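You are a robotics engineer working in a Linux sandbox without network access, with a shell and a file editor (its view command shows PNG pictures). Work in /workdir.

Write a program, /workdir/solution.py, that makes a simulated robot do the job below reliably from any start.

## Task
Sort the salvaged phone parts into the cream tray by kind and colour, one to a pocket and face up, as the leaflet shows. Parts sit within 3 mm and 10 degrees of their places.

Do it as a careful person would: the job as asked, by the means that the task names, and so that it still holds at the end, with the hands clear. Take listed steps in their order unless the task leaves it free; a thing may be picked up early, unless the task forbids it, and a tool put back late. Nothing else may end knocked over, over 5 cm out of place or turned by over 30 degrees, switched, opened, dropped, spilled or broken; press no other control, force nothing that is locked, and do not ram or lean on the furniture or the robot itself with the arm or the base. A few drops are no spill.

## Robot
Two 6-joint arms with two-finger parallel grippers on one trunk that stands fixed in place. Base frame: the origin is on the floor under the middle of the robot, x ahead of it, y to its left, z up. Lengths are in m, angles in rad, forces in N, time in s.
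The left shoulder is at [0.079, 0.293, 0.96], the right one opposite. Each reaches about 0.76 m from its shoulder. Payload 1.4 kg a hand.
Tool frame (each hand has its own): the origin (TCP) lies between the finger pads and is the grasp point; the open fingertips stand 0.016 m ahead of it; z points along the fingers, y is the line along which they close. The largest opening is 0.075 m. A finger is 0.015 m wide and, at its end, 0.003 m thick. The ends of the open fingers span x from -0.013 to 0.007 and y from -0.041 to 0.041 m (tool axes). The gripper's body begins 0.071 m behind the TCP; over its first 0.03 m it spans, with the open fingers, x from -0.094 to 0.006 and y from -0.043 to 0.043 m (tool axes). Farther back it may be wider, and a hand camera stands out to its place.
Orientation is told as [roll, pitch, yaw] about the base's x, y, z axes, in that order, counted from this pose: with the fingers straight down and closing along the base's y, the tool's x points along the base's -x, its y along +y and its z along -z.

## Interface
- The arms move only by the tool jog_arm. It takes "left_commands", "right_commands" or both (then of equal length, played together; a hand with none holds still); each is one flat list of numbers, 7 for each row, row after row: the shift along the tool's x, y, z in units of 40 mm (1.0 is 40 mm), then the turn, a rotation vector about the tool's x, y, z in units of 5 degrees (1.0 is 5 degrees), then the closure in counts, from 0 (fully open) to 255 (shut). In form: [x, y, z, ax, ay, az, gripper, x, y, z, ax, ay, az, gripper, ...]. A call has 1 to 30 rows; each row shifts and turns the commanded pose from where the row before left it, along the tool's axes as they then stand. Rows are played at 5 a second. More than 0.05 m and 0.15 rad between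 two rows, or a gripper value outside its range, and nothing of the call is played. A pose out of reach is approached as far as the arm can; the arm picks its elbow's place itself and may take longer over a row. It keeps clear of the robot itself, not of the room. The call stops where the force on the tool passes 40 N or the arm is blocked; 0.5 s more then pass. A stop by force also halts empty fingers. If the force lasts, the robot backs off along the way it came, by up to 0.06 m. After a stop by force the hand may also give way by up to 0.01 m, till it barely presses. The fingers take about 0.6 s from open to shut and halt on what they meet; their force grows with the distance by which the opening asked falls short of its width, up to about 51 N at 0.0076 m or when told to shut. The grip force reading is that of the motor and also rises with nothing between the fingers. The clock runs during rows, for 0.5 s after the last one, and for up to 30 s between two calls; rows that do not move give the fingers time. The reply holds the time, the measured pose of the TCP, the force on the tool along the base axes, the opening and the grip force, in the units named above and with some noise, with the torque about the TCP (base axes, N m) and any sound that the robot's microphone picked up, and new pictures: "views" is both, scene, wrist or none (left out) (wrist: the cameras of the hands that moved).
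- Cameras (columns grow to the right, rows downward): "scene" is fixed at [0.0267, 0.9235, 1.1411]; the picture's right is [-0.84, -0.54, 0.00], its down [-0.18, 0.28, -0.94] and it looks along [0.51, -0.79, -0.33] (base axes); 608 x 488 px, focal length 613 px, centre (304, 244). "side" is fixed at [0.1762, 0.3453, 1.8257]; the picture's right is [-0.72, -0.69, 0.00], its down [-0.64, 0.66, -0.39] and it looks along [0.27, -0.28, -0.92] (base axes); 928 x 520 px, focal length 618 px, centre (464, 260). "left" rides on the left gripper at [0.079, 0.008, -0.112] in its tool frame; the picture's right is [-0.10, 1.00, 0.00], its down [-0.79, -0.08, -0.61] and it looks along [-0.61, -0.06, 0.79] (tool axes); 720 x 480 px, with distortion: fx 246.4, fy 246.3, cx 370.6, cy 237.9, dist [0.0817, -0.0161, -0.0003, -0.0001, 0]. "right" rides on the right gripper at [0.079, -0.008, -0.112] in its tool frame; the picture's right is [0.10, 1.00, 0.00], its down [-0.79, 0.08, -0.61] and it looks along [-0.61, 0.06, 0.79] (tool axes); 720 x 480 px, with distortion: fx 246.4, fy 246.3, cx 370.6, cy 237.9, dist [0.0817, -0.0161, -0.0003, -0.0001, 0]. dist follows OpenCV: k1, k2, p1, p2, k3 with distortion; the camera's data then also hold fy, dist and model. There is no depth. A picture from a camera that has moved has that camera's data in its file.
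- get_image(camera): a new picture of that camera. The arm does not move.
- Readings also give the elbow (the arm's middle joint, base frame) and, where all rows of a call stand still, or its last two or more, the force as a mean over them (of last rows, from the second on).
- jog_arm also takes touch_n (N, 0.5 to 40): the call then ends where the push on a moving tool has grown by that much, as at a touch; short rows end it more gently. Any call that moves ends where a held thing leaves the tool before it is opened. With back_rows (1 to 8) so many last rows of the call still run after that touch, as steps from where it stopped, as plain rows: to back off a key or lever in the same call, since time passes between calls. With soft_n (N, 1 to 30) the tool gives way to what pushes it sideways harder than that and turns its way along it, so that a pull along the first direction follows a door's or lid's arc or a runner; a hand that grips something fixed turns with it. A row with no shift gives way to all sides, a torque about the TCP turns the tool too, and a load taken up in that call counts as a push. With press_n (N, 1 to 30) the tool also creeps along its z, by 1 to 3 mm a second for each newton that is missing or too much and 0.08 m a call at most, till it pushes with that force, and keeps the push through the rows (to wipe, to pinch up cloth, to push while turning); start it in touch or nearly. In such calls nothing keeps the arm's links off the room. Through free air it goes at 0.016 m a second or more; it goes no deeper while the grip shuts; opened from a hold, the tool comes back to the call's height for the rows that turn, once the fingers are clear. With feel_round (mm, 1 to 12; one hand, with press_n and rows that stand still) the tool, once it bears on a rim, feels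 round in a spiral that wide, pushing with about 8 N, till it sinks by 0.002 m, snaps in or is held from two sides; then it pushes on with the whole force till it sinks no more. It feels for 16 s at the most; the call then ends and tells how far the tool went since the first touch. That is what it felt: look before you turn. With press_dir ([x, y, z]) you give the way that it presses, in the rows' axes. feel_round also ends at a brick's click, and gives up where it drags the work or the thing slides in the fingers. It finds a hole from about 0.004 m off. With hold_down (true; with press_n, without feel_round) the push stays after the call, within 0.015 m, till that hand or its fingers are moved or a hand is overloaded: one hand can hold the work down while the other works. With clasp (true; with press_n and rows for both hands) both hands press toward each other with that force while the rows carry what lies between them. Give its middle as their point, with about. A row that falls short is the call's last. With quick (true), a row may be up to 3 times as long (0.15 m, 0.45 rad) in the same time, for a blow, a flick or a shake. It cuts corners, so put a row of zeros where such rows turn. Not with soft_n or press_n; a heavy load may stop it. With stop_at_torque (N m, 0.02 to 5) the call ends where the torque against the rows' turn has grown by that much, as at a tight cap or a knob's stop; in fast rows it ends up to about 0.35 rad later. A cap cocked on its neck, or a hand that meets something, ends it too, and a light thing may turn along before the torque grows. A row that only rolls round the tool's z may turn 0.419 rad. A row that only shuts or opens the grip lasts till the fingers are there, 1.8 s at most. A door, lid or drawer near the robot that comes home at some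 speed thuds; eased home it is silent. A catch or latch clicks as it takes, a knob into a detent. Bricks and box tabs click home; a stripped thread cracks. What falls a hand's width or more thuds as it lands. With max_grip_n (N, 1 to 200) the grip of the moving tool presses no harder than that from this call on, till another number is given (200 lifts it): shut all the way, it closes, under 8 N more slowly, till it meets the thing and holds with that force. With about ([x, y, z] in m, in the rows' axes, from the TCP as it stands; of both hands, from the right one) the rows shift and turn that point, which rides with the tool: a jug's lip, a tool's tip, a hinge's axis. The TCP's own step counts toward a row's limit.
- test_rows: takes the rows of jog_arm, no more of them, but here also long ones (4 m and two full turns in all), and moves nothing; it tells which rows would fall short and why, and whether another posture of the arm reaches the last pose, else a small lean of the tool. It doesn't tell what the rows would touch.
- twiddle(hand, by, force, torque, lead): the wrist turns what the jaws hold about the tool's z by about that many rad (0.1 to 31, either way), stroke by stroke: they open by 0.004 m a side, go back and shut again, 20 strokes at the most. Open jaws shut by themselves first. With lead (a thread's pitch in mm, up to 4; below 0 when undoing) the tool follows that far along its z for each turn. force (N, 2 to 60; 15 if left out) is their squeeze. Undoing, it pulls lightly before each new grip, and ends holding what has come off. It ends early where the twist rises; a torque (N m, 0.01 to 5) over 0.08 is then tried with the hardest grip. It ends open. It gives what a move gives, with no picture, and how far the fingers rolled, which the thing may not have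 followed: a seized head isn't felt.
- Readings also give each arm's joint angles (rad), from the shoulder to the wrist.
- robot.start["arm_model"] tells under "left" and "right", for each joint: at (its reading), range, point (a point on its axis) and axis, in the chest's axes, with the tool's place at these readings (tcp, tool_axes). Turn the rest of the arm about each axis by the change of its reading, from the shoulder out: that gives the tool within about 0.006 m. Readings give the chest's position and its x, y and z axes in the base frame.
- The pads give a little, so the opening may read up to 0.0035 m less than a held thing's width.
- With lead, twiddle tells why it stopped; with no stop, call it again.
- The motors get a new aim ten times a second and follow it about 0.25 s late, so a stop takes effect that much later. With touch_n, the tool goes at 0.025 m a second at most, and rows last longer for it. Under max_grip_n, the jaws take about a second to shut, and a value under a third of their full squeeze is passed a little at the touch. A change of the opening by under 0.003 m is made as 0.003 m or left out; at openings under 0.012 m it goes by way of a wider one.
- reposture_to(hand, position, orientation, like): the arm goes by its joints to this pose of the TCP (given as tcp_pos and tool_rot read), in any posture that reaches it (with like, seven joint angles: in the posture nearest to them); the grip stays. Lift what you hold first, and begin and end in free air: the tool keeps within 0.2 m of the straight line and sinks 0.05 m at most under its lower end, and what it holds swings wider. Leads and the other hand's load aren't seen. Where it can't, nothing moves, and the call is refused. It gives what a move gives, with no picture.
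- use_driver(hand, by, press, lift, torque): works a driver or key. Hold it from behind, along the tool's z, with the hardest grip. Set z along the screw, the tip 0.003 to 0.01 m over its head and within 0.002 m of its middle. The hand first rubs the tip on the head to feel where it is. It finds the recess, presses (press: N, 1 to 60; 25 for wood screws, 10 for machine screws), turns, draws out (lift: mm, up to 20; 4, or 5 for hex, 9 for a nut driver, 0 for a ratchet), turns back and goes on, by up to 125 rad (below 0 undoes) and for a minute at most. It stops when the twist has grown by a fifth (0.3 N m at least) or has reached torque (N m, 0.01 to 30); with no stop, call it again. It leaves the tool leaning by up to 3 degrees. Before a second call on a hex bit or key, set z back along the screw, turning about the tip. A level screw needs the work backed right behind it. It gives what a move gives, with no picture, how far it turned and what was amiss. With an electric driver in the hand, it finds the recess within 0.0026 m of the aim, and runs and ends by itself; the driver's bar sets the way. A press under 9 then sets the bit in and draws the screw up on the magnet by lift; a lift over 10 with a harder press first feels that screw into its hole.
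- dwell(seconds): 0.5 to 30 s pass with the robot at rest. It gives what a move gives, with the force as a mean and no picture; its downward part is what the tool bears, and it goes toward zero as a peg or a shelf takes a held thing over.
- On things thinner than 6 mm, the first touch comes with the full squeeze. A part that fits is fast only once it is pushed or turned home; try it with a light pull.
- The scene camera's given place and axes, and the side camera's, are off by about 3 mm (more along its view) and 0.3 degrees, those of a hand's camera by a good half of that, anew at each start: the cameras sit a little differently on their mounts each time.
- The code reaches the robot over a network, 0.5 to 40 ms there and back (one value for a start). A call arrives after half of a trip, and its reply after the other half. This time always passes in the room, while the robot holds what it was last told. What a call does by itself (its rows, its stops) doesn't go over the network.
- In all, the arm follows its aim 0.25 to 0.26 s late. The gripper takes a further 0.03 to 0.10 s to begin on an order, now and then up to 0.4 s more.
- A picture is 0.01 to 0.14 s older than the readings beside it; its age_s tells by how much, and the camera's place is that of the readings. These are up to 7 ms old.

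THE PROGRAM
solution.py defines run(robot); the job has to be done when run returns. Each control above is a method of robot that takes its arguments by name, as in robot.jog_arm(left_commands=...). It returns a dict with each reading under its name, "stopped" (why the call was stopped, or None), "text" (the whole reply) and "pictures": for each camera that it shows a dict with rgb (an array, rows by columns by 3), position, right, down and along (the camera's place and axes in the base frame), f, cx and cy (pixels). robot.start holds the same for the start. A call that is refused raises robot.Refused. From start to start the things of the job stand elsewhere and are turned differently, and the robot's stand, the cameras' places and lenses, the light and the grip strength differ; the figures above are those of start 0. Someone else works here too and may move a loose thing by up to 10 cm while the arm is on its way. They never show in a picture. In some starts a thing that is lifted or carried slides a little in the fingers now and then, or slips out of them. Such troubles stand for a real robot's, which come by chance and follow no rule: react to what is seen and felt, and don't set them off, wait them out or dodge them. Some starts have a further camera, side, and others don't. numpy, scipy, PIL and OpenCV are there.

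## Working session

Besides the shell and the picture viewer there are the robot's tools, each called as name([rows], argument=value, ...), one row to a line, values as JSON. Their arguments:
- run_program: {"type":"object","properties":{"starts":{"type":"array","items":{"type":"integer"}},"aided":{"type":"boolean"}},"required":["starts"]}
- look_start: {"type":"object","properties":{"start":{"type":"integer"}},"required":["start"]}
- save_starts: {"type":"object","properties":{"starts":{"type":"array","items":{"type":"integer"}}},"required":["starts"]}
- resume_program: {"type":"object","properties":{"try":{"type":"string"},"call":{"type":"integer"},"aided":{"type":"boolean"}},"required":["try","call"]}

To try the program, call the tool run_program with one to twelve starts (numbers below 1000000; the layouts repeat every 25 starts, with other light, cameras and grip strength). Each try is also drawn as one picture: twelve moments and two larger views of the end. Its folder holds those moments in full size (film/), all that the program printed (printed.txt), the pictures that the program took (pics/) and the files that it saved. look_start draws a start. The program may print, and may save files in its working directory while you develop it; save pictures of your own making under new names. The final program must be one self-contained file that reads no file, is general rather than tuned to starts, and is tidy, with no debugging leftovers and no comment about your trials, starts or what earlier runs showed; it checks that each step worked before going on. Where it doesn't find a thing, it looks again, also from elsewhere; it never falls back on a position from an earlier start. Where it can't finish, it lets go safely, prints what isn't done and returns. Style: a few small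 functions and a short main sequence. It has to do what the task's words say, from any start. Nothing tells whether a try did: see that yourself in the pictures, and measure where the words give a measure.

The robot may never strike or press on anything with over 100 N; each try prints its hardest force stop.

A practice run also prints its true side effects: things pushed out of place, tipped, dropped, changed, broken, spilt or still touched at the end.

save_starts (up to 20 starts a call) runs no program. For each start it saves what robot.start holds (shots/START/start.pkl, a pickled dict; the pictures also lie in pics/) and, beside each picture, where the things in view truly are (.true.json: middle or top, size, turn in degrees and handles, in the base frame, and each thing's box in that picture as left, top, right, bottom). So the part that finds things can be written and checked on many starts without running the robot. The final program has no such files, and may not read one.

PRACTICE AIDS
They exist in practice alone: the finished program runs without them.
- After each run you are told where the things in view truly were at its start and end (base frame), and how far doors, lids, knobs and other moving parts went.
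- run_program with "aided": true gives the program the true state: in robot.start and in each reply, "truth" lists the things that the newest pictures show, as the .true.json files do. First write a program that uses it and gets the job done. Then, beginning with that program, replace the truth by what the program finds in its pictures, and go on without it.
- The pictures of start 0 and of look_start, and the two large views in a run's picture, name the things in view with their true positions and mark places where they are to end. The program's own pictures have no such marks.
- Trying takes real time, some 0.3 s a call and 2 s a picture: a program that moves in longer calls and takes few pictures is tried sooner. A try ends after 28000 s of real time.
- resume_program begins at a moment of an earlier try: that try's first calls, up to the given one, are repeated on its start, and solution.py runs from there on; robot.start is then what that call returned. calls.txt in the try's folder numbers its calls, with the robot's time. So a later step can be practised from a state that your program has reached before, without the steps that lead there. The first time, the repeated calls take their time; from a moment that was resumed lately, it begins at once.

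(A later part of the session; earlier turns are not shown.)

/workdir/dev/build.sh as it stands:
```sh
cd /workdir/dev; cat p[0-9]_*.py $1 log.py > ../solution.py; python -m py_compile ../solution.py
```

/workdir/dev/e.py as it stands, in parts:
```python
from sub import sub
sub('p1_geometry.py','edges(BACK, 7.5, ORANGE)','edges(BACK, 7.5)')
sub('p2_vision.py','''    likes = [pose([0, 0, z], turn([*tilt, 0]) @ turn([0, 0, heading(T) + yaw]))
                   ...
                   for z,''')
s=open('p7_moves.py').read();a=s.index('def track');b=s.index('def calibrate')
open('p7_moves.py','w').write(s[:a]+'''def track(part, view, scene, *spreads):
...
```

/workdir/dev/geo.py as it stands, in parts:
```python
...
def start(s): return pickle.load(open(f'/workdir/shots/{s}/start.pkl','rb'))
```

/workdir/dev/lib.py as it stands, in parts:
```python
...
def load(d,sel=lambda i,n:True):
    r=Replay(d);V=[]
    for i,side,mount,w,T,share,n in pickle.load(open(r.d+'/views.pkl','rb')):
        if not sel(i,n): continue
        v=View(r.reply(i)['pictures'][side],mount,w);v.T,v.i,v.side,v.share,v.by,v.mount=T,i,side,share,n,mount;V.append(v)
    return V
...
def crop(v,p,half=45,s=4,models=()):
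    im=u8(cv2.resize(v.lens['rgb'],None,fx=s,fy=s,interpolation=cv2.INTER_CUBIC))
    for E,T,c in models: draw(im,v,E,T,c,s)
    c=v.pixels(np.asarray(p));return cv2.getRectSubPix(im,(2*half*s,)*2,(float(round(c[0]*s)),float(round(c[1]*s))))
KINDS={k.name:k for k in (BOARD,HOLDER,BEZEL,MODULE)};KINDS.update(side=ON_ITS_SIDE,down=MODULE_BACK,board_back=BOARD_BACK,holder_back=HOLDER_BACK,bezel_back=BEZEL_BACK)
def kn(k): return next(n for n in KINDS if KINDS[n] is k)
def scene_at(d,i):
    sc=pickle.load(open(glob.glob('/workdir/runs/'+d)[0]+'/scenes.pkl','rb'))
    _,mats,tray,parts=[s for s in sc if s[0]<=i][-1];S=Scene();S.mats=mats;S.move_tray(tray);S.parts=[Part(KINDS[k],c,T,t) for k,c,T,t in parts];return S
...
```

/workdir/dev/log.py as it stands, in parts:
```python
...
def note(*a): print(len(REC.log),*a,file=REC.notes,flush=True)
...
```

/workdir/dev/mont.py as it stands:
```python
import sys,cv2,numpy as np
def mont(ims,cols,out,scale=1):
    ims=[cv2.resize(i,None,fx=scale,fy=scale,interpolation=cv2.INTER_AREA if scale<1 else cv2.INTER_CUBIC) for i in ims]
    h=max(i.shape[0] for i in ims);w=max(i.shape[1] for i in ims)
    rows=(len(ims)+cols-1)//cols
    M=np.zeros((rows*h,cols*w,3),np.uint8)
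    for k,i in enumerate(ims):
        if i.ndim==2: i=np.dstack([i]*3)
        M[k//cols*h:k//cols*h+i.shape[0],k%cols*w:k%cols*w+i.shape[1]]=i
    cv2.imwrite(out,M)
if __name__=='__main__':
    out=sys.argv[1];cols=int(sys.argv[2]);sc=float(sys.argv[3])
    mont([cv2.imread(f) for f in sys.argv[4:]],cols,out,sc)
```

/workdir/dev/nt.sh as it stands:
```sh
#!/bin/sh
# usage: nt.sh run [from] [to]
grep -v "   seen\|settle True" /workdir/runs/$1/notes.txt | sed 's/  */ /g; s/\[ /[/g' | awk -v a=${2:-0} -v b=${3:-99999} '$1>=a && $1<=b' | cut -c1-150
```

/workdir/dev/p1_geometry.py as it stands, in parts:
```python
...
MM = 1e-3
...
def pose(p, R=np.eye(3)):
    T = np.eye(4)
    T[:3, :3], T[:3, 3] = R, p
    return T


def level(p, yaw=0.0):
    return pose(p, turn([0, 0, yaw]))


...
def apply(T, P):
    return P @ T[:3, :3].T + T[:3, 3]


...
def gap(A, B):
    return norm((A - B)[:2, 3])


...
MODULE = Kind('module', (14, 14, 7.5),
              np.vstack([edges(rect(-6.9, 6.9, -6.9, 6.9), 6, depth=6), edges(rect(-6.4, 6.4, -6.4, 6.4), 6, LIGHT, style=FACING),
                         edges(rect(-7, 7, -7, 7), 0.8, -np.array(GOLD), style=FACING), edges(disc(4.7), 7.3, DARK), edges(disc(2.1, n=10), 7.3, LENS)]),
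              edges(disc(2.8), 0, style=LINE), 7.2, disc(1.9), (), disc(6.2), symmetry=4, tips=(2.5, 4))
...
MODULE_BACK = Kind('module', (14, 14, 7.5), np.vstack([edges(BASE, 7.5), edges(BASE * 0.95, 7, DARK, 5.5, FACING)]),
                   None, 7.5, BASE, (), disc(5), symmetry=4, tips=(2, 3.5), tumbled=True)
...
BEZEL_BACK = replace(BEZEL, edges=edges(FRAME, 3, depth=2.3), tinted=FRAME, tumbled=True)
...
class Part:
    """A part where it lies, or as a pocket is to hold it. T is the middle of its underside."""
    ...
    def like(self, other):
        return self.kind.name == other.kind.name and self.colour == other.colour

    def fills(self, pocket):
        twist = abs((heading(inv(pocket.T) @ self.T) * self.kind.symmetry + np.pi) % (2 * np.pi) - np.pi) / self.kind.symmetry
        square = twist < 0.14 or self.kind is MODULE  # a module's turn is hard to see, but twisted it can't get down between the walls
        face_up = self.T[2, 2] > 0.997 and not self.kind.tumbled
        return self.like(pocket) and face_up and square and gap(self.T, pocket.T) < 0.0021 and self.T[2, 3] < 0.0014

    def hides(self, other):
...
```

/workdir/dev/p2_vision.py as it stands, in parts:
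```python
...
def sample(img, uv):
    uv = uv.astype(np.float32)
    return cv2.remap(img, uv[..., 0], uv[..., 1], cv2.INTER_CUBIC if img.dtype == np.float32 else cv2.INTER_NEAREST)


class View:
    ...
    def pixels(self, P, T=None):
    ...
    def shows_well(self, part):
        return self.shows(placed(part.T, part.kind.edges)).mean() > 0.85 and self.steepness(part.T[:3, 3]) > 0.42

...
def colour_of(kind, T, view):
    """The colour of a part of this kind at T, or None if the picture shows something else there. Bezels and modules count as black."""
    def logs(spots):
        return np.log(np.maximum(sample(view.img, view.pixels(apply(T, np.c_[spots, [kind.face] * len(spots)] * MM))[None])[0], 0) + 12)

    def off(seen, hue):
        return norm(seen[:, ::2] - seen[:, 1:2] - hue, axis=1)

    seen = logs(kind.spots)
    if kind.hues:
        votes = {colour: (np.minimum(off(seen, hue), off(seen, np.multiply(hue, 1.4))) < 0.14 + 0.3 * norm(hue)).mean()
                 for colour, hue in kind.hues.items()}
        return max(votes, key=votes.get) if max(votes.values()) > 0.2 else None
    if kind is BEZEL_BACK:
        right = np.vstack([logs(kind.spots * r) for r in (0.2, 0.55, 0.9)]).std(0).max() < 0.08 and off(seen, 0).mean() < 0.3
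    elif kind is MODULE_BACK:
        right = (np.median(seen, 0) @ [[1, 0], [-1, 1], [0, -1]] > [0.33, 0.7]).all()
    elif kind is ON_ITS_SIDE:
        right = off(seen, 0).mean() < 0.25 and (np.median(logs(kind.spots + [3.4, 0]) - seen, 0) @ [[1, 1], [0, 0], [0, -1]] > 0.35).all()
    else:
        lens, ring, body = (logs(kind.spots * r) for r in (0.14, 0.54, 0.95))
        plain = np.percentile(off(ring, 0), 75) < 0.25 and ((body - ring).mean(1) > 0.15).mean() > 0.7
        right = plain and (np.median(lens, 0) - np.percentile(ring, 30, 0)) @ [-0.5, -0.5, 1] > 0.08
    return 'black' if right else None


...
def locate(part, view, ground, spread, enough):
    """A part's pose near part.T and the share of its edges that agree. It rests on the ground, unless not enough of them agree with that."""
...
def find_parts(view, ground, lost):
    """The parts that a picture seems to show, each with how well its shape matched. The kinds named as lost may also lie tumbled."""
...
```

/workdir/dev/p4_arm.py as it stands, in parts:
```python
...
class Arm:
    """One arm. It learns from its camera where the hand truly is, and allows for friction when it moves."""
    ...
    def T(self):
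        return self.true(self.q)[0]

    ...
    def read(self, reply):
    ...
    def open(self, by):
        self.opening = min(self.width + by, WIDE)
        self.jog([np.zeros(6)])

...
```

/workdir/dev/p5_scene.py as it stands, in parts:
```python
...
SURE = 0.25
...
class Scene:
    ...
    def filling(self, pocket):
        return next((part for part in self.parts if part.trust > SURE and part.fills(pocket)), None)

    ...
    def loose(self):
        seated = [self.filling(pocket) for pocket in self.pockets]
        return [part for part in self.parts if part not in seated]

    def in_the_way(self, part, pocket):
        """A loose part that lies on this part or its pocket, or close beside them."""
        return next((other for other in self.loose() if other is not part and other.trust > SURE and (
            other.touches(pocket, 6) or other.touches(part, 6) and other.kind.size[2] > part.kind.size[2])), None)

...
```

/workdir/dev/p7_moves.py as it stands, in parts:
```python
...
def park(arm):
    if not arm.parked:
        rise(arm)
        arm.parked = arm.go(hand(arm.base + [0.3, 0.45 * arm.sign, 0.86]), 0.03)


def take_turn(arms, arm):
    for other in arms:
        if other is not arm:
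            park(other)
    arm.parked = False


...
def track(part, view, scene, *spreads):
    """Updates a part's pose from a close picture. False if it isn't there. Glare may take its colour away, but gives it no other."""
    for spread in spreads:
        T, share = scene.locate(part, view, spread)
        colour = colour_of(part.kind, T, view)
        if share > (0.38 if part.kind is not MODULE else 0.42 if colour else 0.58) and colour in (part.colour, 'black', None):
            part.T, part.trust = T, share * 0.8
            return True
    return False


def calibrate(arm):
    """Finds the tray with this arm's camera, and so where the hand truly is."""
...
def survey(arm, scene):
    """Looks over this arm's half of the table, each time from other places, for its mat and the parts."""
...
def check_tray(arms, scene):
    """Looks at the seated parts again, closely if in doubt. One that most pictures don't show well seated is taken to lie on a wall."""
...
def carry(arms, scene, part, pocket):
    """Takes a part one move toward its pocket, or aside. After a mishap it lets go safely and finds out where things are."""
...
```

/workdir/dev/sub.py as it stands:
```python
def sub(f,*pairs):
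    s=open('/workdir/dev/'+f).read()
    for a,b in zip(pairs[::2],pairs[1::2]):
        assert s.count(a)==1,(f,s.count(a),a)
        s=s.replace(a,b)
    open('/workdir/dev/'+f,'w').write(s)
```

```bash
cd /workdir/dev; grep -h "LIES module.*seated" ../runs/03[01]*/notes.txt | sed 's/[][]/ /g' | awk '{t=$9/1000; t=t-1.5708*int((t+(t>0?0.785:-0.785))/1.5708); printf "%.2f ", t}'; echo
cat > ed.py <<'EOF'
from sub import sub
sub('p1_geometry.py',
"""        square = twist < 0.14 or self.kind is MODULE  # a module's turn is hard to see, but twisted it can't get down between the walls
        face_up = self.T[2, 2] > 0.997 and not self.kind.tumbled
        return self.like(pocket) and face_up and square and gap(self.T, pocket.T) < 0.0021 and self.T[2, 3] < 0.0014
""","""        face_up = self.T[2, 2] > 0.997 and not self.kind.tumbled
        return self.like(pocket) and face_up and twist < 0.16 and gap(self.T, pocket.T) < 0.0021 and self.T[2, 3] < 0.0014
""")
EOF
python ed.py
cat > flip.py <<'EOF'


def mess(arms, scene, part, pocket):
    note('MESS', part)
    part.kind = replace(part.kind, tumbled=True)
    for _ in range(3):
        if part in scene.parts: carry(arms, scene, part, pocket)
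    note('MESSED')


def run(robot):
    scene, arms = Scene(), [Arm(robot, side) for side in ('left', 'right')]
    for arm in arms:
        take_turn(arms, arm); calibrate(arm); survey(arm, scene)
    scene.surveys += 1
    k = int(abs(robot.start['left_tcp_pos'][0]) * 1e4) % 3
    for pocket in [scene.pockets[i] for i in (2 * k, 6 + 2 * k, 12, 16)]:
        part = min((p for p in scene.loose() if p.like(pocket) and p.trust > SURE), key=lambda p: abs(p.T[0, 3] - .0) + 10 * bool(scene.in_the_way(p, pocket)))
        others = [p for p in scene.loose() if p.like(pocket) and p is not part and p.trust > SURE]
        mess(arms, scene, part, pocket)
        for _ in range(7):
            if scene.filling(pocket): break
            new = [p for p in scene.loose() if p.like(pocket) and p.trust > SURE and all(gap(p.T, o.T) > .01 for o in others)]
            if not new: note('FAILED lost'); break
            carry(arms, scene, new[0], pocket)
        note('RESULT', pocket, bool(scene.filling(pocket)))
    check_tray(arms, scene)
    for arm in arms: park(arm)
EOF
sh build.sh flip.py
```

```text
-0.00 -0.04 0.00 0.02 -0.03 0.01 -0.00 -0.01 0.00 0.02 -0.02 -0.01 0.00 -0.01 -0.02 -0.01 -0.01 -0.00 -0.02 -0.03 0.01 -0.00 -0.02 -0.01 -0.02 -0.01 0.01 -0.01 0.02 0.04 -0.01 0.04 -0.02 -0.00 -0.03 0.04 0.01 -0.04 0.01 -0.01 -0.02 0.01 0.00 0.03 0.01 -0.03 0.02 -0.01 -0.03 -0.00 0.01 -0.02 -0.01 0.01 -0.00 -0.00 
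```

run_program(starts=[75,83])

```text
start 75: the program ran to its end; ended at 1122 s after 476 calls; force stops 0; side effects: none; picture: runs/033_start75/film.png
truly, at the start (base frame, m): charge port board middle [0.572, -0.245, 0.732], turned 81.0 degrees; charge port board middle [0.637, -0.241, 0.732], turned -103.0 degrees; charge port board middle [0.596, 0.468, 0.732], turned 106.0 degrees; charge port board middle [0.658, 0.474, 0.732], turned 106.0 degrees; charge port board middle [0.609, 0.378, 0.732], turned -79.0 degrees; charge port board middle [0.473, 0.456, 0.732], turned -91.0 degrees; dual sim holder middle [0.504, -0.156, 0.731], turned -89.0 degrees; dual sim holder middle [0.571, -0.152, 0.731], turned 94.0 degrees; dual sim holder middle [0.51, -0.249, 0.731], turned 91.0 degrees; dual sim holder middle [0.415, 0.451, 0.731], turned -105.0 degrees; dual sim holder middle [0.634, -0.149, 0.731], turned -98.0 degrees; dual sim holder middle [0.664, 0.383, 0.731], turned 80.0 degrees; camera bezel middle [0.386, -0.163, 0.731], turned -105.0 degrees; camera module middle [0.347, 0.237, 0.724], turned -137.0 degrees; camera bezel middle [0.387, -0.255, 0.731], turned -75.0 degrees; camera module middle [0.349, 0.106, 0.724], turned 101.0 degrees
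truly, at the end (base frame, m): charge port board middle [0.572, -0.245, 0.732], turned 81.0 degrees; charge port board middle [0.637, -0.241, 0.732], turned -103.0 degrees; charge port board middle [0.617, 0.109, 0.729], turned -91.0 degrees; charge port board middle [0.658, 0.474, 0.732], turned 106.0 degrees; charge port board middle [0.609, 0.378, 0.732], turned -79.0 degrees; charge port board middle [0.473, 0.456, 0.732], turned -91.0 degrees; dual sim holder middle [0.504, -0.156, 0.731], turned -89.0 degrees; dual sim holder middle [0.571, -0.152, 0.731], turned 94.0 degrees; dual sim holder middle [0.487, 0.045, 0.728], turned -90.0 degrees; dual sim holder middle [0.415, 0.451, 0.731], turned -105.0 degrees; dual sim holder middle [0.634, -0.149, 0.731], turned -98.0 degrees; dual sim holder middle [0.664, 0.383, 0.731], turned 80.0 degrees; camera bezel middle [0.386, -0.163, 0.731], turned -105.0 degrees; camera module middle [0.347, 0.237, 0.724], turned -137.0 degrees; camera bezel middle [0.387, -0.255, 0.731], turned -75.0 degrees; camera module middle [0.35, 0.104, 0.724], turned 101.0 degrees
Trouble with a bezel: it is not there.
Trouble with a bezel: it is not there.
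Trouble with a bezel: it is not there.
Trouble with a bezel: it is not there.
Trouble with a bezel: it is not there.
Trouble with a bezel: it is not there.
Trouble with a bezel: it is not there.

start 83: the program ran to its end; ended at 891 s after 437 calls; force stops 0; side effects: none; picture: runs/033_start83/film.png
truly, at the start (base frame, m): charge port board middle [0.55, -0.395, 0.732], turned 83.0 degrees; charge port board middle [0.615, -0.39, 0.732], turned -102.0 degrees; charge port board middle [0.523, 0.302, 0.732], turned 100.0 degrees; charge port board middle [0.586, 0.301, 0.732], turned 100.0 degrees; charge port board middle [0.527, 0.21, 0.732], turned -85.0 degrees; charge port board middle [0.4, 0.302, 0.732], turned -97.0 degrees; dual sim holder middle [0.48, -0.308, 0.731], turned -87.0 degrees; dual sim holder middle [0.547, -0.303, 0.731], turned 95.0 degrees; dual sim holder middle [0.489, -0.401, 0.731], turned 92.0 degrees; dual sim holder middle [0.342, 0.303, 0.731], turned -111.0 degrees; dual sim holder middle [0.61, -0.298, 0.731], turned -96.0 degrees; dual sim holder middle [0.583, 0.209, 0.731], turned 74.0 degrees; camera bezel middle [0.363, -0.317, 0.731], turned -104.0 degrees; camera module middle [0.66, 0.223, 0.724], turned 132.0 degrees; camera bezel middle [0.365, -0.409, 0.731], turned -73.0 degrees; camera module middle [0.65, -0.174, 0.724], turned -100.0 degrees
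truly, at the end (base frame, m): charge port board middle [0.55, -0.395, 0.732], turned 83.0 degrees; charge port board middle [0.615, -0.39, 0.732], turned -102.0 degrees; charge port board middle [0.523, 0.302, 0.732], turned 100.0 degrees; charge port board middle [0.585, 0.3, 0.732], turned 101.0 degrees; charge port board middle [0.566, -0.14, 0.729], turned -90.0 degrees; charge port board middle [0.4, 0.302, 0.732], turned -97.0 degrees; dual sim holder middle [0.48, -0.308, 0.731], turned -87.0 degrees; dual sim holder middle [0.547, -0.303, 0.731], turned 95.0 degrees; dual sim holder middle [0.489, -0.401, 0.731], turned 92.0 degrees; dual sim holder middle [0.342, 0.303, 0.731], turned -111.0 degrees; dual sim holder middle [0.61, -0.298, 0.731], turned -96.0 degrees; dual sim holder middle [0.402, -0.105, 0.728], turned -91.0 degrees; camera bezel middle [0.363, -0.317, 0.731], turned -104.0 degrees; camera module middle [0.66, 0.223, 0.724], turned 132.0 degrees; camera bezel middle [0.365, -0.409, 0.731], turned -73.0 degrees; camera module middle [0.65, -0.174, 0.724], turned -100.0 degrees
Trouble with a purple holder: the fingers missed it.
Trouble with a module: it slipped.
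```

```bash
cd /workdir/dev; ./nt.sh 033_start75 60 | grep -v "FINAL\|  obs\| obs \|locate.*share 0.[5-9].*loc 0" | head -120
```

```text
62 shut 43.2 tip [68.5 360.7 1.4]
65 in hand [-0.8 0. -0.2 2. 19.2 -0.8] 0.66 wide [-1.1 0.2 16.8] 0.66 view 64
71 LIES green board [1.5 0.2 -0. -7.4 1.4 -0.6] False
71 PLAN board_back [-153.5 -44.8 -7. -4.7 7. 1570.2] 0.51 ('right', 50, 0, 0) to [86.9 0. 0. ] s 0.9
74 refind False share 0.32 1.9 s view 73
79 shut 43.2 tip [-156.4 -42. -6.5]
86 EXAMINE [-153.1 -118.1 -7. ]
94 there module [-180.7 -4.6 -7.1 2.1 -3.6 185.8] 0.85 False
94 there board_back [-150.4 -124.2 -7. -3.5 1.4 -490.6] 0.82 False
94 there module [-139.9 -160. -6.9 -7.2 -4.3 144.9] 0.8 False
94 MESSED
94 PLAN board_back [-150.4 -124.2 -7. -3.5 1.4 -490.6] 0.82 ('left', 50, 0, 0) to [86.9 0. 0. ] s 0.7
105 shut 43.0 tip [-152.4 -123.2 -6.3]
112 EXAMINE [-155.5 63.2 -7. ]
118 there module [-180.7 -4.6 -7.1 2.1 -3.6 185.8] 0.85 False
118 there module [-182.9 127.9 -6.8 -1.7 6.8 743.3] 0.74 False
118 there green board [-151. 68.7 -7.2 -5.6 4.4 1013.4] 0.41 False
118 PLAN green board [-151. 68.7 -7.2 -5.6 4.4 1013.4] 0.41 ('left', 32, 0, 0) to [86.9 0. 0. ] s 0.7
125 shut 43.2 tip [-153.2 64.8 -6.1]
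128 in hand [-0.7 0. -0.4 -0.1 9.8 1.4] 0.69 wide [-0.6 -0.5 10.3] 0.7 view 127
135 RELEASE green board [-0.3 0.1 6.3 6. 13.7 0.1] tip z 6.8
138 LIES green board [0.5 -0.4 -0. 1.4 9. -20. ] seated
138 RESULT green board True
138 MESS yellow holder
138 PLAN holder_back [-18.6 -360.1 2.8 -1.1 19.9 -3128.3] 0.73 ('right', 16, 2, 2) to [-155. -45. -1570.8] s 4.3
147 shut 35.4 tip [-19.9 -359.2 2.4]
150 in hand [1.1 0.2 0.7 -1.4 -18.4 3.3] 0.77 wide [0.4 1.9 -32.1] 0.78 view 149
155 LIES yellow holder [-0.3 -0. 0.3 19.2 -0.6 -0.8] False
155 PLAN holder_back [-155.3 -45. -6.7 15.6 14.6 -1571.5] 0.74 ('left', 50, 0, 0) to [-42.5 -65.2 0. ] s 0.9
164 shut 35.1 tip [-154.8 -45.4 -6.1]
170 EXAMINE [-156.6 64.4 -7. ]
176 there module [-180.7 -4.6 -7.1 2.1 -3.6 185.8] 0.85 False
176 there module [-182.6 128. -7. 1.5 -13.5 744.1] 0.78 False
176 there yellow holder [-151.1 71. -6.9 -2.3 9.2 -2093.2] 0.73 False
176 MESSED
178 RECESS yellow holder False [33.6 -68.5 64.7] view 177
180 RECESS yellow holder False [72.5 -24. 64.5] view 179
182 RECESS yellow holder False [-24.8 -71.6 65.3] view 181
185 RECESS yellow holder False [60.4 25. 75.7] view 184
188 RECESS yellow holder False [-64.6 -37.8 66.3] view 187
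188 PLAN holder_back [-151.1 71. -6.9 -2.3 9.2 -2093.2] 1 ('left', 0, 2, 2) to [-155. -45. 1570.8] s 4.2
197 shut 35.2 tip [-155.5 63.7 -5.8]
200 in hand [-0.2 -0.2 -0.1 -1. 8.4 0.5] 0.66 wide [2.2 -4.1 78.3] 0.68 view 199
205 LIES yellow holder [0.2 1.8 0.5 -14.8 1.8 -0.1] False
205 PLAN holder_back [-154.8 -43.2 -6.5 -10.2 13. 1570.6] 0.53 ('right', 50, 0, 0) to [-42.5 -65.2 0. ] s 0.9
214 shut 35.1 tip [-154.8 -40.5 -7.7]
221 EXAMINE [-154.7 -117.5 -7. ]
229 there module [-180.7 -4.6 -7.1 2.1 -3.6 185.8] 0.85 False
229 there module [-139.9 -160. -6.9 -7.2 -4.3 144.9] 0.8 False
229 there yellow holder [-149.8 -122.8 -6.9 -9.9 2.5 2614.7] 0.77 False
231 RECESS yellow holder True [62.3 42.6 65.6] view 230
231 PLAN yellow holder [-149.8 -122.8 -6.9 -9.9 2.5 2614.7] 0.77 ('right', 16, 2, 2) to [-155. -45. -1570.8] s 3.5
238 shut 35.2 tip [-153.3 -120.2 -6.8]
241 in hand [-0.2 0.2 -0.2 -2. -11.4 3.1] 0.81 wide [-0.3 -0.1 -13.6] 0.82 view 240
247 LIES yellow holder [-2.2 -0.6 0.3 17.9 5.2 -5.5] False
249 RECESS yellow holder True [4.7 -76.8 63.9] view 248
249 PLAN yellow holder [-157.2 -45.6 -6.7 10. 18.1 -1576.2] 0.73 ('left', 22, 0, 0) to [-42.5 -65.2 0. ] s 1.1
260 shut 35.2 tip [-157.3 -44.4 -5.8]
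263 in hand [-0.9 -0.1 -0.3 4.7 4.5 -5.7] 0.76 wide [-1.3 0.4 -1.8] 0.76 view 262
268 RELEASE yellow holder [-0.1 0. 3.7 -1.3 8.7 3.4] tip z 4.3
271 LIES yellow holder [-0.2 0.5 0.8 -1.8 -6.1 -5.9] seated
271 RESULT yellow holder True
271 MESS bezel
271 PLAN bezel_back [-46. 255.9 2.1 15.2 2.7 327.8] 0.66 ('left', 50, 0, 0) to [-17.4 43.1 0. ] s 0.8
277 shut 31.2 tip [-48.2 256.4 -0.2]
284 EXAMINE [-156.7 63.6 -7. ]
290 there bezel_back [-158.7 59.4 -7. 2. 0.8 988. ] 0.94 False
290 there module [-180.7 -4.6 -7.1 2.1 -3.6 185.8] 0.85 False
290 there module [-182.6 128. -7. 1.5 -13.5 744.1] 0.78 False
290 MESSED
290 PLAN bezel_back [-158.7 59.4 -7. 2. 0.8 988. ] 0.94 ('right', 50, 0, 0) to [-17.4 43.1 0. ] s 0.9
293 locate bezel_back black share 0.31 moved [0.4 0.5 0.1 9.3] z -6.9 tilt 0.2 | loc 0.86 [-0.3 0.6 -1.2] view 292
293 locate bezel_back black share 0.32 moved [0.3 0.5 0.1 9.4] z -6.9 tilt 0.2 | loc 0.86 [-0.3 0.6 -1.2] view 292
293 FAILED it is not there
293 EXAMINE [-158.7 59.4 -7. ]
300 there bezel_back [-158.8 59.4 -6.9 0.2 -0.2 -2152.2] 0.93 False
300 there module [-180.7 -4.6 -7.1 2.1 -3.6 185.8] 0.85 False
300 there module [-182.8 127.8 -6.9 -0.2 1.2 745.4] 0.79 False
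300 PLAN bezel_back [-158.8 59.4 -6.9 0.2 -0.2 -2152.2] 0.93 ('left', 50, 1, 0) to [-17.4 43.1 0. ] s 0.9
302 locate bezel_back black share 0.29 moved [0.2 -0. -0. 0.5] z -6.9 tilt 0.1 | loc 0.72 [-0.8 -0.4 -0.1] view 301
302 locate bezel_back black share 0.29 moved [0.3 -0. -0. -0.8] z -6.9 tilt 0.1 | loc 0.72 [-0.8 -0.4 -0.1] view 301
302 FAILED it is not there
302 EXAMINE [-158.8 59.4 -6.9]
308 there bezel_back [-158.8 59.3 -6.8 2.4 2.1 -2149.1] 0.94 False
308 there module [-180.7 -4.6 -7.1 2.1 -3.6 185.8] 0.85 False
308 there module [-182.8 127.8 -6.9 -0.2 1.2 745.4] 0.79 False
308 PLAN bezel_back [-158.8 59.3 -6.8 2.4 2.1 -2149.1] 0.94 ('left', 50, 2, 0) to [-17.4 43.1 0. ] s 0.4
310 locate bezel_back black share 0.29 moved [0.2 0.5 -0.1 -0.5] z -6.9 tilt 0.2 | loc 0.8 [0.5 -0. -0.1] view 309
310 locate bezel_back black share 0.29 moved [0.2 0.4 -0.1 0.3] z -6.9 tilt 0.2 | loc 0.8 [0.5 -0. -0.1] view 309
310 FAILED it is not there
310 EXAMINE [-158.8 59.3 -6.8]
316 there bezel_back [-158.7 59.5 -6.9 1.9 1.5 -2149.1] 0.96 False
316 there module [-180.7 -4.6 -7.1 2.1 -3.6 185.8] 0.85 False
316 there module [-182.8 127.8 -6.9 -0.2 1.2 745.4] 0.79 False
316 PLAN bezel_back [-158.7 59.5 -6.9 1.9 1.5 -2149.1] 0.96 ('right', 50, 2, 0) to [-17.4 43.1 0. ] s 0.8
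319 locate bezel_back black share 0.32 moved [0.3 0.3 0.1 -7.4] z -6.9 tilt 0.2 | loc 0.88 [-0.2 0.4 -1.1] view 318
319 locate bezel_back black share 0.32 moved [0.3 0.3 0.1 -5.9] z -6.9 tilt 0.2 | loc 0.88 [-0.2 0.4 -1.1] view 318
319 FAILED it is not there
319 EXAMINE [-158.7 59.5 -6.9]
326 there bezel_back [-158.7 59.4 -7. 0.4 -4. 992.2] 0.92 False
326 there module [-180.7 -4.6 -7.1 2.1 -3.6 185.8] 0.85 False
326 there module [-182.8 127.8 -6.9 -0.2 1.2 745.4] 0.79 False
326 PLAN bezel_back [-158.7 59.4 -7. 0.4 -4. 992.2] 0.92 ('left', 50, 3, 0) to [-17.4 43.1 0. ] s 0.4
328 locate bezel_back black share 0.29 moved [0.3 0.1 0. -4.8] z -6.9 tilt 0.2 | loc 0.7 [-0.5 -0.3 -0.1] view 327
328 locate bezel_back black share 0.29 moved [0.3 0.1 0. -8. ] z -6.9 tilt 0.1 | loc 0.7 [-0.5 -0.3 -0.1] view 327
328 FAILED it is not there
328 EXAMINE [-158.7 59.4 -7. ]
334 there bezel_back [-158.8 59.4 -7. 2.5 -1.2 990.1] 0.93 False
334 there module [-180.7 -4.6 -7.1 2.1 -3.6 185.8] 0.85 False
334 there module [-182.8 127.8 -6.9 -0.2 1.2 745.4] 0.79 False
334 PLAN bezel_back [-158.8 59.4 -7. 2.5 -1.2 990.1] 0.93 ('left', 50, 0, 0) to [-17.4 43.1 0. ] s 0.8
336 locate bezel_back black share 0.3 moved [0.1 0.5 0. -5. ] z -6.9 tilt 0.2 | loc 0.79 [0.7 0.4 -0.2] view 335
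336 locate bezel_back black share 0.3 moved [0.1 0.5 0. -4.9] z -6.9 tilt 0.2 | loc 0.79 [0.7 0.4 -0.2] view 335
336 FAILED it is not there
336 EXAMINE [-158.8 59.4 -7. ]
342 there bezel_back [-158.7 59.4 -6.9 -0.7 5.2 -2149.7] 0.95 False
342 there module [-180.7 -4.6 -7.1 2.1 -3.6 185.8] 0.85 False
342 there module [-182.8 127.8 -6.9 -0.2 1.2 745.4] 0.79 False
342 PLAN bezel_back [-158.7 59.4 -6.9 -0.7 5.2 -2149.7] 0.95 ('right', 50, 2, 0) to [-17.4 43.1 0. ] s 0.9
345 locate bezel_back black share 0.32 moved [0.2 0.3 -0. -6.4] z -6.9 tilt 0.2 | loc 0.88 [-0. 0.2 -1.5] view 344
```

```bash
cd /workdir/dev; cat > q10.py <<'EOF'
from lib import *
d=sys.argv[1];ids=[int(a) for a in sys.argv[2:]];locs,_=pickle.load(open('../runs/'+d+'/locs.pkl','rb'));ims=[]
for v in load(d,lambda i,n:i in ids):
    l=[l for l in locs if l[0]==v.i][-1];p=Part(KINDS[l[1]],l[2],l[5])
    ims+=[crop(v,p.T[:3,3],50,4),crop(v,p.T[:3,3],50,4,[(p.edges,p.T,(0,255,0))])]
mont(ims,4,'m1.png')
EOF
python q10.py 033_start75 292 301; ./nt.sh 033_start75 346 | grep -v "FINAL\|  obs\| obs \|locate.*share 0.[5-9].*loc 0" | head -50; echo; ./nt.sh 033_start83 50 | grep  "MESS\|PLAN\|FAILED\|RESULT\|RECESS\|LIES\|EXAM\|there.*_back\|there side\|there down\|SURV\|votes\|END" | cut -c1-120
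```

```text
352 there bezel_back [-158.6 59.4 -7. 2.2 -1.6 992.8] 0.95 False
352 there module [-180.7 -4.6 -7.1 2.1 -3.6 185.8] 0.85 False
352 there module [-182.8 127.8 -6.9 -0.2 1.2 745.4] 0.79 False
352 RESULT bezel False
352 MESS module
352 PLAN module_back [56.9 218.1 -4.3 1. -8.9 1251.6] 0.52 ('left', 50, 3, 0) to [-17.4 135.5 0. ] s 0.5
358 shut 13.3 tip [58.1 220.1 -1.8]
365 EXAMINE [-155.8 -40.3 -7. ]
374 there bezel_back [-158.6 59.4 -7. 2.2 -1.6 992.8] 0.95 False
374 there module [-180.7 -4.6 -7.1 2.1 -3.6 185.8] 0.85 False
374 SURVEY right
396 mats {'left': array([8.1, 307.8, 92.2]), 'right': array([-21.6, -313.9, 63.2])}
397 SURVEY left
419 mats {'left': array([6.5, 308.4, 97.5]), 'right': array([-21.6, -313.9, 63.2])}
419 MESSED
419 PLAN down [-157.6 -42.7 -6.8 -7.8 2. 522.6] 0.71 ('left', 50, 3, 0) to [-17.4 135.5 0. ] s 0.4
428 shut 13.2 tip [-157.6 -43.1 -5.3]
434 EXAMINE [-155.3 96.9 -7. ]
440 there module [-182.8 127.9 -7.2 3.6 -0.6 751.7] 0.83 False
440 there module [-180.7 -4.3 -7. 0.4 -14.4 196.9] 0.77 False
440 there module [-151.6 100.5 -7.3 -6.4 -6.3 1038.9] 0.7 False
440 PLAN module [-151.6 100.5 -7.3 -6.4 -6.3 1038.9] 0.7 ('left', 16, 3, 0) to [-17.4 135.5 0. ] s 1.6
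447 shut 13.5 tip [-153. 101.4 -1.7]
450 in hand [2.5 0. 1.3 2.2 -58.6 -3.1] 0.66 wide [1.7 2.8 -67.7] 0.68 view 449
455 RELEASE module [0.1 0.2 3.6 -67.4 -71.2 1571.8] tip z 8.4
458 LIES module [1. 0.1 -0.2 1.5 1.2 1568.5] seated
458 RESULT module True
458 CHECK
474 RECESS yellow holder True [-77.7 -6.3 62.6] view 473
474 base [('left', array([-550.1, -112.6, -725.9]), np.float64(-3.8741460077749115)), ('right', array([-524.4, -109.9, -730.1]), np.float64(7.13476664
476 END 713 s

51 MESS black board
51 PLAN board_back [47.3 251.1 3.4 4.5 -2.5 97.5] 0.63 ('left', 50, 0, 0) to [86.9 -100.3 0. ] s 0.8
66 EXAMINE [-155.4 169.7 -7. ]
72 there board_back [-152.1 180.4 -7.3 -2.1 1.6 1048.2] 0.89 False
72 MESSED
72 PLAN board_back [-152.1 180.4 -7.3 -2.1 1.6 1048.2] 0.89 ('right', 50, 0, 0) to [82. -100.2 -2. ] s 0.8
86 EXAMINE [-156.4 -111.4 -7. ]
92 PLAN black board [-150.8 -115.7 -7.5 -3.1 2.4 -1106.3] 0.5 ('right', 27, 0, 0) to [82. -100.2 -2. ] s 0.8
114 LIES black board [-0.1 0. 0.1 13.3 11.1 -0.1] seated
114 RESULT black board True
114 MESS purple holder
114 PLAN holder_back [102.6 250.8 2.8 -21.6 9.8 2866.2] 0.43 ('left', 22, 2, 2) to [-155. -10. 1570.8] s 3.4
132 LIES purple holder [-0.6 -1.7 -0.3 -9.5 -4.6 3.8] False
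132 PLAN holder_back [-155.6 -11.7 -7.3 -11.1 3.9 1574.6] 0.68 ('right', 50, 0, 0) to [-82.3 -64.7 -2. ] s 0.6
147 EXAMINE [-156.2 -119.6 -7. ]
153 MESSED
155 RECESS purple holder False [31.4 65.1 69.1] view 154
157 RECESS purple holder False [-26. 72.3 64. ] view 156
159 RECESS purple holder False [73.4 24.8 63.2] view 158
162 RECESS purple holder False [-65.2 37.8 65.7] view 161
165 RECESS purple holder False [47.4 -17.5 86.3] view 164
165 PLAN holder_back [-149.9 -124.3 -7.5 7.1 17.8 2088.6] 1 ('right', 0, 0, 0) to [-155. -10. 1570.8] s 4.0
180 LIES purple holder [-0.7 -1.7 -0.3 6.7 -3.5 -16.5] False
180 PLAN holder_back [-155.7 -11.7 -7.3 2.5 -8. 1554.3] 0.65 ('right', 50, 0, 0) to [-82.3 -64.7 -2. ] s 0.9
195 EXAMINE [-154.6 -118.6 -7. ]
203 RECESS purple holder True [33.9 69. 64. ] view 202
203 PLAN purple holder [-148.4 -123.6 -7.4 6.6 16.8 2106. ] 0.5 ('right', 0, 0, 0) to [-82.3 -64.7 -2. ] s 1.2
213 FAILED the fingers missed it
215 EXAMINE [-144.7 -129.2 0. ]
224 RECESS purple holder True [34.5 68.9 63.7] view 223
224 PLAN purple holder [-145.1 -123.5 -7.4 8. 17.4 2105.7] 0.51 ('right', 8, 3, 3) to [-155. -10. 1570.8] s 6.0
241 LIES purple holder [-2.6 -1. -0.2 0.1 6.9 -3.9] False
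245 RECESS purple holder True [5.8 68. 73.1] view 244
245 PLAN purple holder [-157.6 -11. -7.2 5.5 5.4 1566.9] 0.63 ('right', 8, 0, 0) to [-82.3 -64.7 -2. ] s 1.2
266 LIES purple holder [0.3 -0.1 0.3 2.4 -9.8 -5.2] seated
266 RESULT purple holder True
266 MESS bezel
266 PLAN bezel_back [-65.1 -272.4 2.7 17.9 -7.1 1426.6] 0.65 ('right', 50, 3, 0) to [-22. 43.5 -2. ] s 0.9
282 EXAMINE [-157.3 -120. -7. ]
288 there bezel_back [-158.6 -113.9 -7.5 -3.1 9.9 595.1] 0.93 False
288 MESSED
288 PLAN bezel_back [-158.6 -113.9 -7.5 -3.1 9.9 595.1] 0.93 ('left', 50, 3, 0) to [-22. 43.5 -2. ] s 0.8
303 EXAMINE [-154.6 168.4 -7. ]
309 PLAN bezel [-158.5 167.8 -7.3 8. 9.3 1012. ] 0.85 ('left', 16, 3, 0) to [-22. 43.5 -2. ] s 1.2
330 LIES bezel [0.5 -0.4 0.3 6. 8.7 1563.6] seated
330 RESULT bezel True
330 MESS module
330 PLAN module_back [-166.3 359.2 -0.4 -454.9 -148.9 -635. ] 0.59 ('left', 8, 1, 3) to [-155. 165. 785.4] s 2.1
344 FAILED it slipped
346 EXAMINE [-168.6 357.1 0. ]
352 there side [-218.8 344.8 -6.7 9.8 7.7 -154.9] 0.26 False
352 MESSED
352 PLAN side [-218.8 344.8 -6.7 9.8 7.7 -154.9] 0.26 ('left', -12, 0, 0) to [-155. -10. -1570.8] s 1.7
378 LIES module [-1.1 -0.2 0.2 -1. -11.3 3.1] False
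378 PLAN side [-156.1 -10.2 -6.8 8.1 -9.6 -1567.6] 0.42 ('left', 50, 0, 0) to [-21.8 135.9 -2. ] s 0.5
392 EXAMINE [-153.7 135.3 -7. ]
398 PLAN module [-146.6 150.6 -7.2 -5.4 -7.5 -540.1] 0.81 ('left', 16, 0, 0) to [-21.8 135.9 -2. ] s 0.7
420 LIES module [-0. -0.9 0.2 5.9 -3.4 40.3] seated
420 RESULT module True
434 votes module 1
436 RECESS purple holder True [-77.9 -5.3 62.5] view 435
437 END 495 s
```

View /workdir/dev/m1.png

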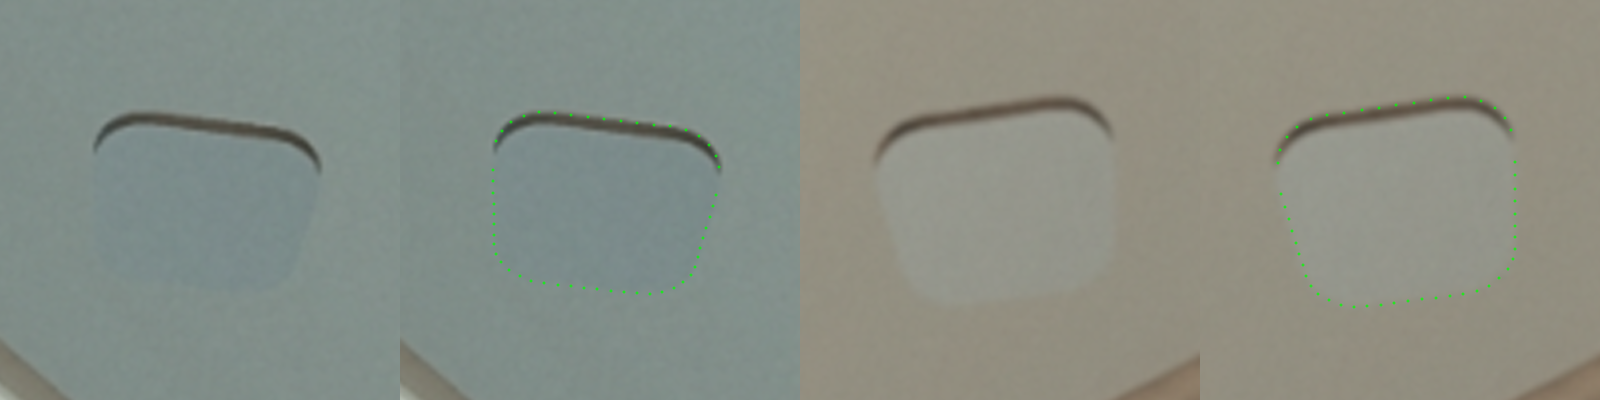

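```bash
cd /workdir/dev; cat > ed.py <<'EOF'
from sub import sub
sub('p7_moves.py',
"""        if share > (0.38 if part.kind is not MODULE else 0.42 if colour else 0.58) and colour in (part.colour, 'black', None):
""","""        least = {MODULE: 0.42 if colour else 0.58, BEZEL_BACK: 0.22}.get(part.kind, 0.38)
        if share > least and colour in (part.colour, 'black', None):
""")
EOF
python ed.py; cat > q11.py <<'EOF'
from lib import *
d='033_start75';S=scene_at(d,352);p=np.array([-.1576,-.0427,-.007]);ims=[]
print([(kn(q.kind),(q.T[:2,3]*1e3).round().tolist(),round(q.trust,2)) for q in S.parts if q.kind.name=='module'])
for v in load(d,lambda i,n:365<=i<374):
    ims.append(crop(v,p,50,4))
    for part,score in find_parts(v,S.ground,{'module'}):
        if gap(part.T,pose(p))<.03:
            T,share=S.locate(part,v,.001);print(v.i,kn(part.kind),round(score,2),round(share,2),colour_of(part.kind,T,v),T[:3,3]*1e3)
    T,share=S.locate(Part(MODULE_BACK,'black',level(p,.52)),v,.002)
    s=np.log(sample(v.img,v.pixels(apply(T,np.c_[MODULE_BACK.spots,[7.5]*16]*MM))[None])[0]+12)
    print('  direct',round(share,2),colour_of(MODULE_BACK,T,v),(np.median(s, 0) @ [[1, 0], [-1, 1], [0, -1]]).round(2).tolist())
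mont(ims,4,'m1.png')
EOF
sed -i "s/KINDS.update(side=/KINDS.update(module_back=MODULE,side=/" lib.py; python q11.py
```

```text
[('module', [-181.0, -5.0], np.float64(0.85)), ('module', [-140.0, -160.0], np.float64(0.8)), ('module', [-183.0, 128.0], np.float64(0.79)), ('module', [57.0, 218.0], np.float64(0.52))]
369 holder 0.7 0.26 yellow [-146.1  -38.6   -7.1]
369 holder 0.7 0.31 yellow [-162.9  -47.3   -6.7]
  direct 0.85 None [0.26, 0.87]
371 holder 0.7 0.32 yellow [-163.8  -45.5   -6.7]
371 holder 0.7 0.27 yellow [-145.3  -34.2   -6.9]
371 holder 0.65 0.27 yellow [-159.9  -30.5   -7. ]
  direct 0.72 None [0.26, 0.88]
373 holder 0.67 0.27 yellow [-160.8  -35.2   -7. ]
  direct 0.72 None [0.27, 0.99]
```

View /workdir/dev/m1.png

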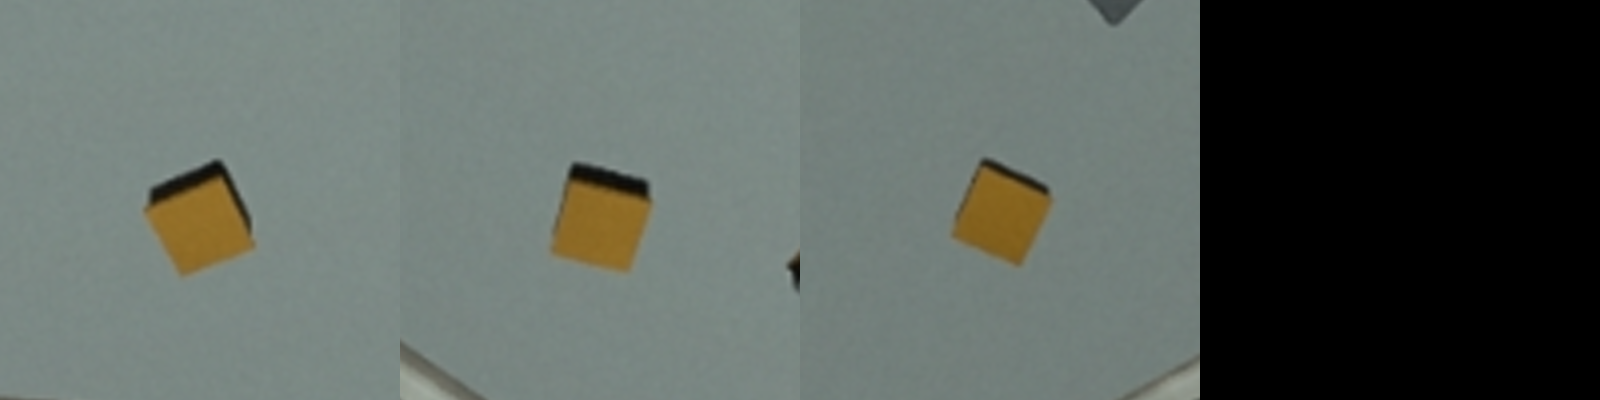

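```bash
cd /workdir/dev; sed -i 's/> \[0.33, 0.7\]).all()/> [0.18, 0.65]).all()/' p2_vision.py; cat > q6.py <<'EOF'
from lib import *
import re
# false tumbled sightings in surveys and checks of whole runs
for d in sys.argv[1:]:
    d=os.path.basename(glob.glob('../runs/'+d)[0]);txt=open('../runs/'+d+'/notes.txt').read()
    c=int(re.findall(r'^(\d+) CHECK',txt,re.M)[0]);S=scene_at(d,c);top=[]
    V=load(d,lambda k,n:8<k<52 or c<=k<c+14)
    for v in V:
        for part,score in find_parts(v,S.ground,{'module','bezel'}):
            if part.kind.tumbled:
                part.T,share=S.locate(part,v,.001);col=colour_of(part.kind,part.T,v)
                if col and v.shows_well(part): top.append((round(float(share*max(share,score)),2),kn(part.kind),v.i,(part.T[:2,3]*1e3).round().tolist(),round(float(score),2),round(float(share),2)))
    print(d,len(V),*sorted(top)[::-1][:6],sep='\n  ',flush=True)
EOF
(python q6.py 031_start78 031_start83 030_start89 > o1.txt &  python q6.py 031_start80 030_start95 027_start68 > o2.txt; wait); cat o1.txt o2.txt
```

```text
031_start78
  26
  (0.36, 'down', 748, [-50.0, -59.0], 0.66, 0.54)
  (0.34, 'down', 14, [-111.0, 361.0], 0.86, 0.4)
  (0.21, 'side', 20, [-123.0, 345.0], 0.62, 0.34)
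  (0.21, 'side', 18, [-127.0, 345.0], 0.57, 0.36)
  (0.21, 'bezel_back', 18, [-217.0, 429.0], 0.56, 0.38)
031_start83
  26
  (0.46, 'down', 18, [-138.0, 355.0], 0.85, 0.54)
  (0.42, 'down', 20, [-135.0, 355.0], 0.86, 0.49)
  (0.4, 'down', 709, [-51.0, -51.0], 0.73, 0.55)
  (0.4, 'down', 16, [-139.0, 347.0], 0.84, 0.48)
  (0.37, 'down', 709, [-50.0, -105.0], 0.74, 0.5)
  (0.29, 'down', 705, [-46.0, -43.0], 0.75, 0.39)
030_start89
  26
  (0.5, 'down', 700, [-46.0, -107.0], 0.75, 0.67)
  (0.44, 'down', 18, [-91.0, 365.0], 0.85, 0.53)
  (0.42, 'down', 696, [-42.0, -48.0], 0.75, 0.55)
  (0.41, 'down', 20, [-88.0, 365.0], 0.87, 0.48)
  (0.4, 'down', 14, [-88.0, 360.0], 0.85, 0.47)
  (0.36, 'down', 700, [-45.0, -53.0], 0.76, 0.47)
031_start80
  26
  (0.25, 'side', 24, [89.0, 285.0], 0.67, 0.37)
  (0.2, 'bezel_back', 18, [-217.0, 429.0], 0.55, 0.37)
  (0.16, 'side', 720, [-8.0, -64.0], 0.44, 0.37)
030_start95
  26
  (0.56, 'down', 875, [-49.0, -43.0], 0.76, 0.74)
  (0.54, 'down', 879, [-50.0, -105.0], 0.75, 0.72)
  (0.49, 'down', 879, [-50.0, -48.0], 0.76, 0.65)
  (0.43, 'down', 50, [-47.0, -349.0], 0.84, 0.51)
  (0.43, 'down', 22, [-137.0, 382.0], 0.85, 0.51)
  (0.42, 'down', 870, [-49.0, -112.0], 0.77, 0.55)
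027_start68
  26
  (0.62, 'down', 625, [-49.0, -106.0], 0.75, 0.79)
  (0.6, 'down', 623, [-44.0, -49.0], 0.78, 0.76)
  (0.48, 'down', 621, [-49.0, -46.0], 0.76, 0.63)
  (0.48, 'down', 16, [-143.0, 354.0], 0.85, 0.56)
  (0.47, 'down', 18, [-142.0, 362.0], 0.86, 0.55)
  (0.45, 'down', 46, [73.0, -397.0], 0.82, 0.55)
```

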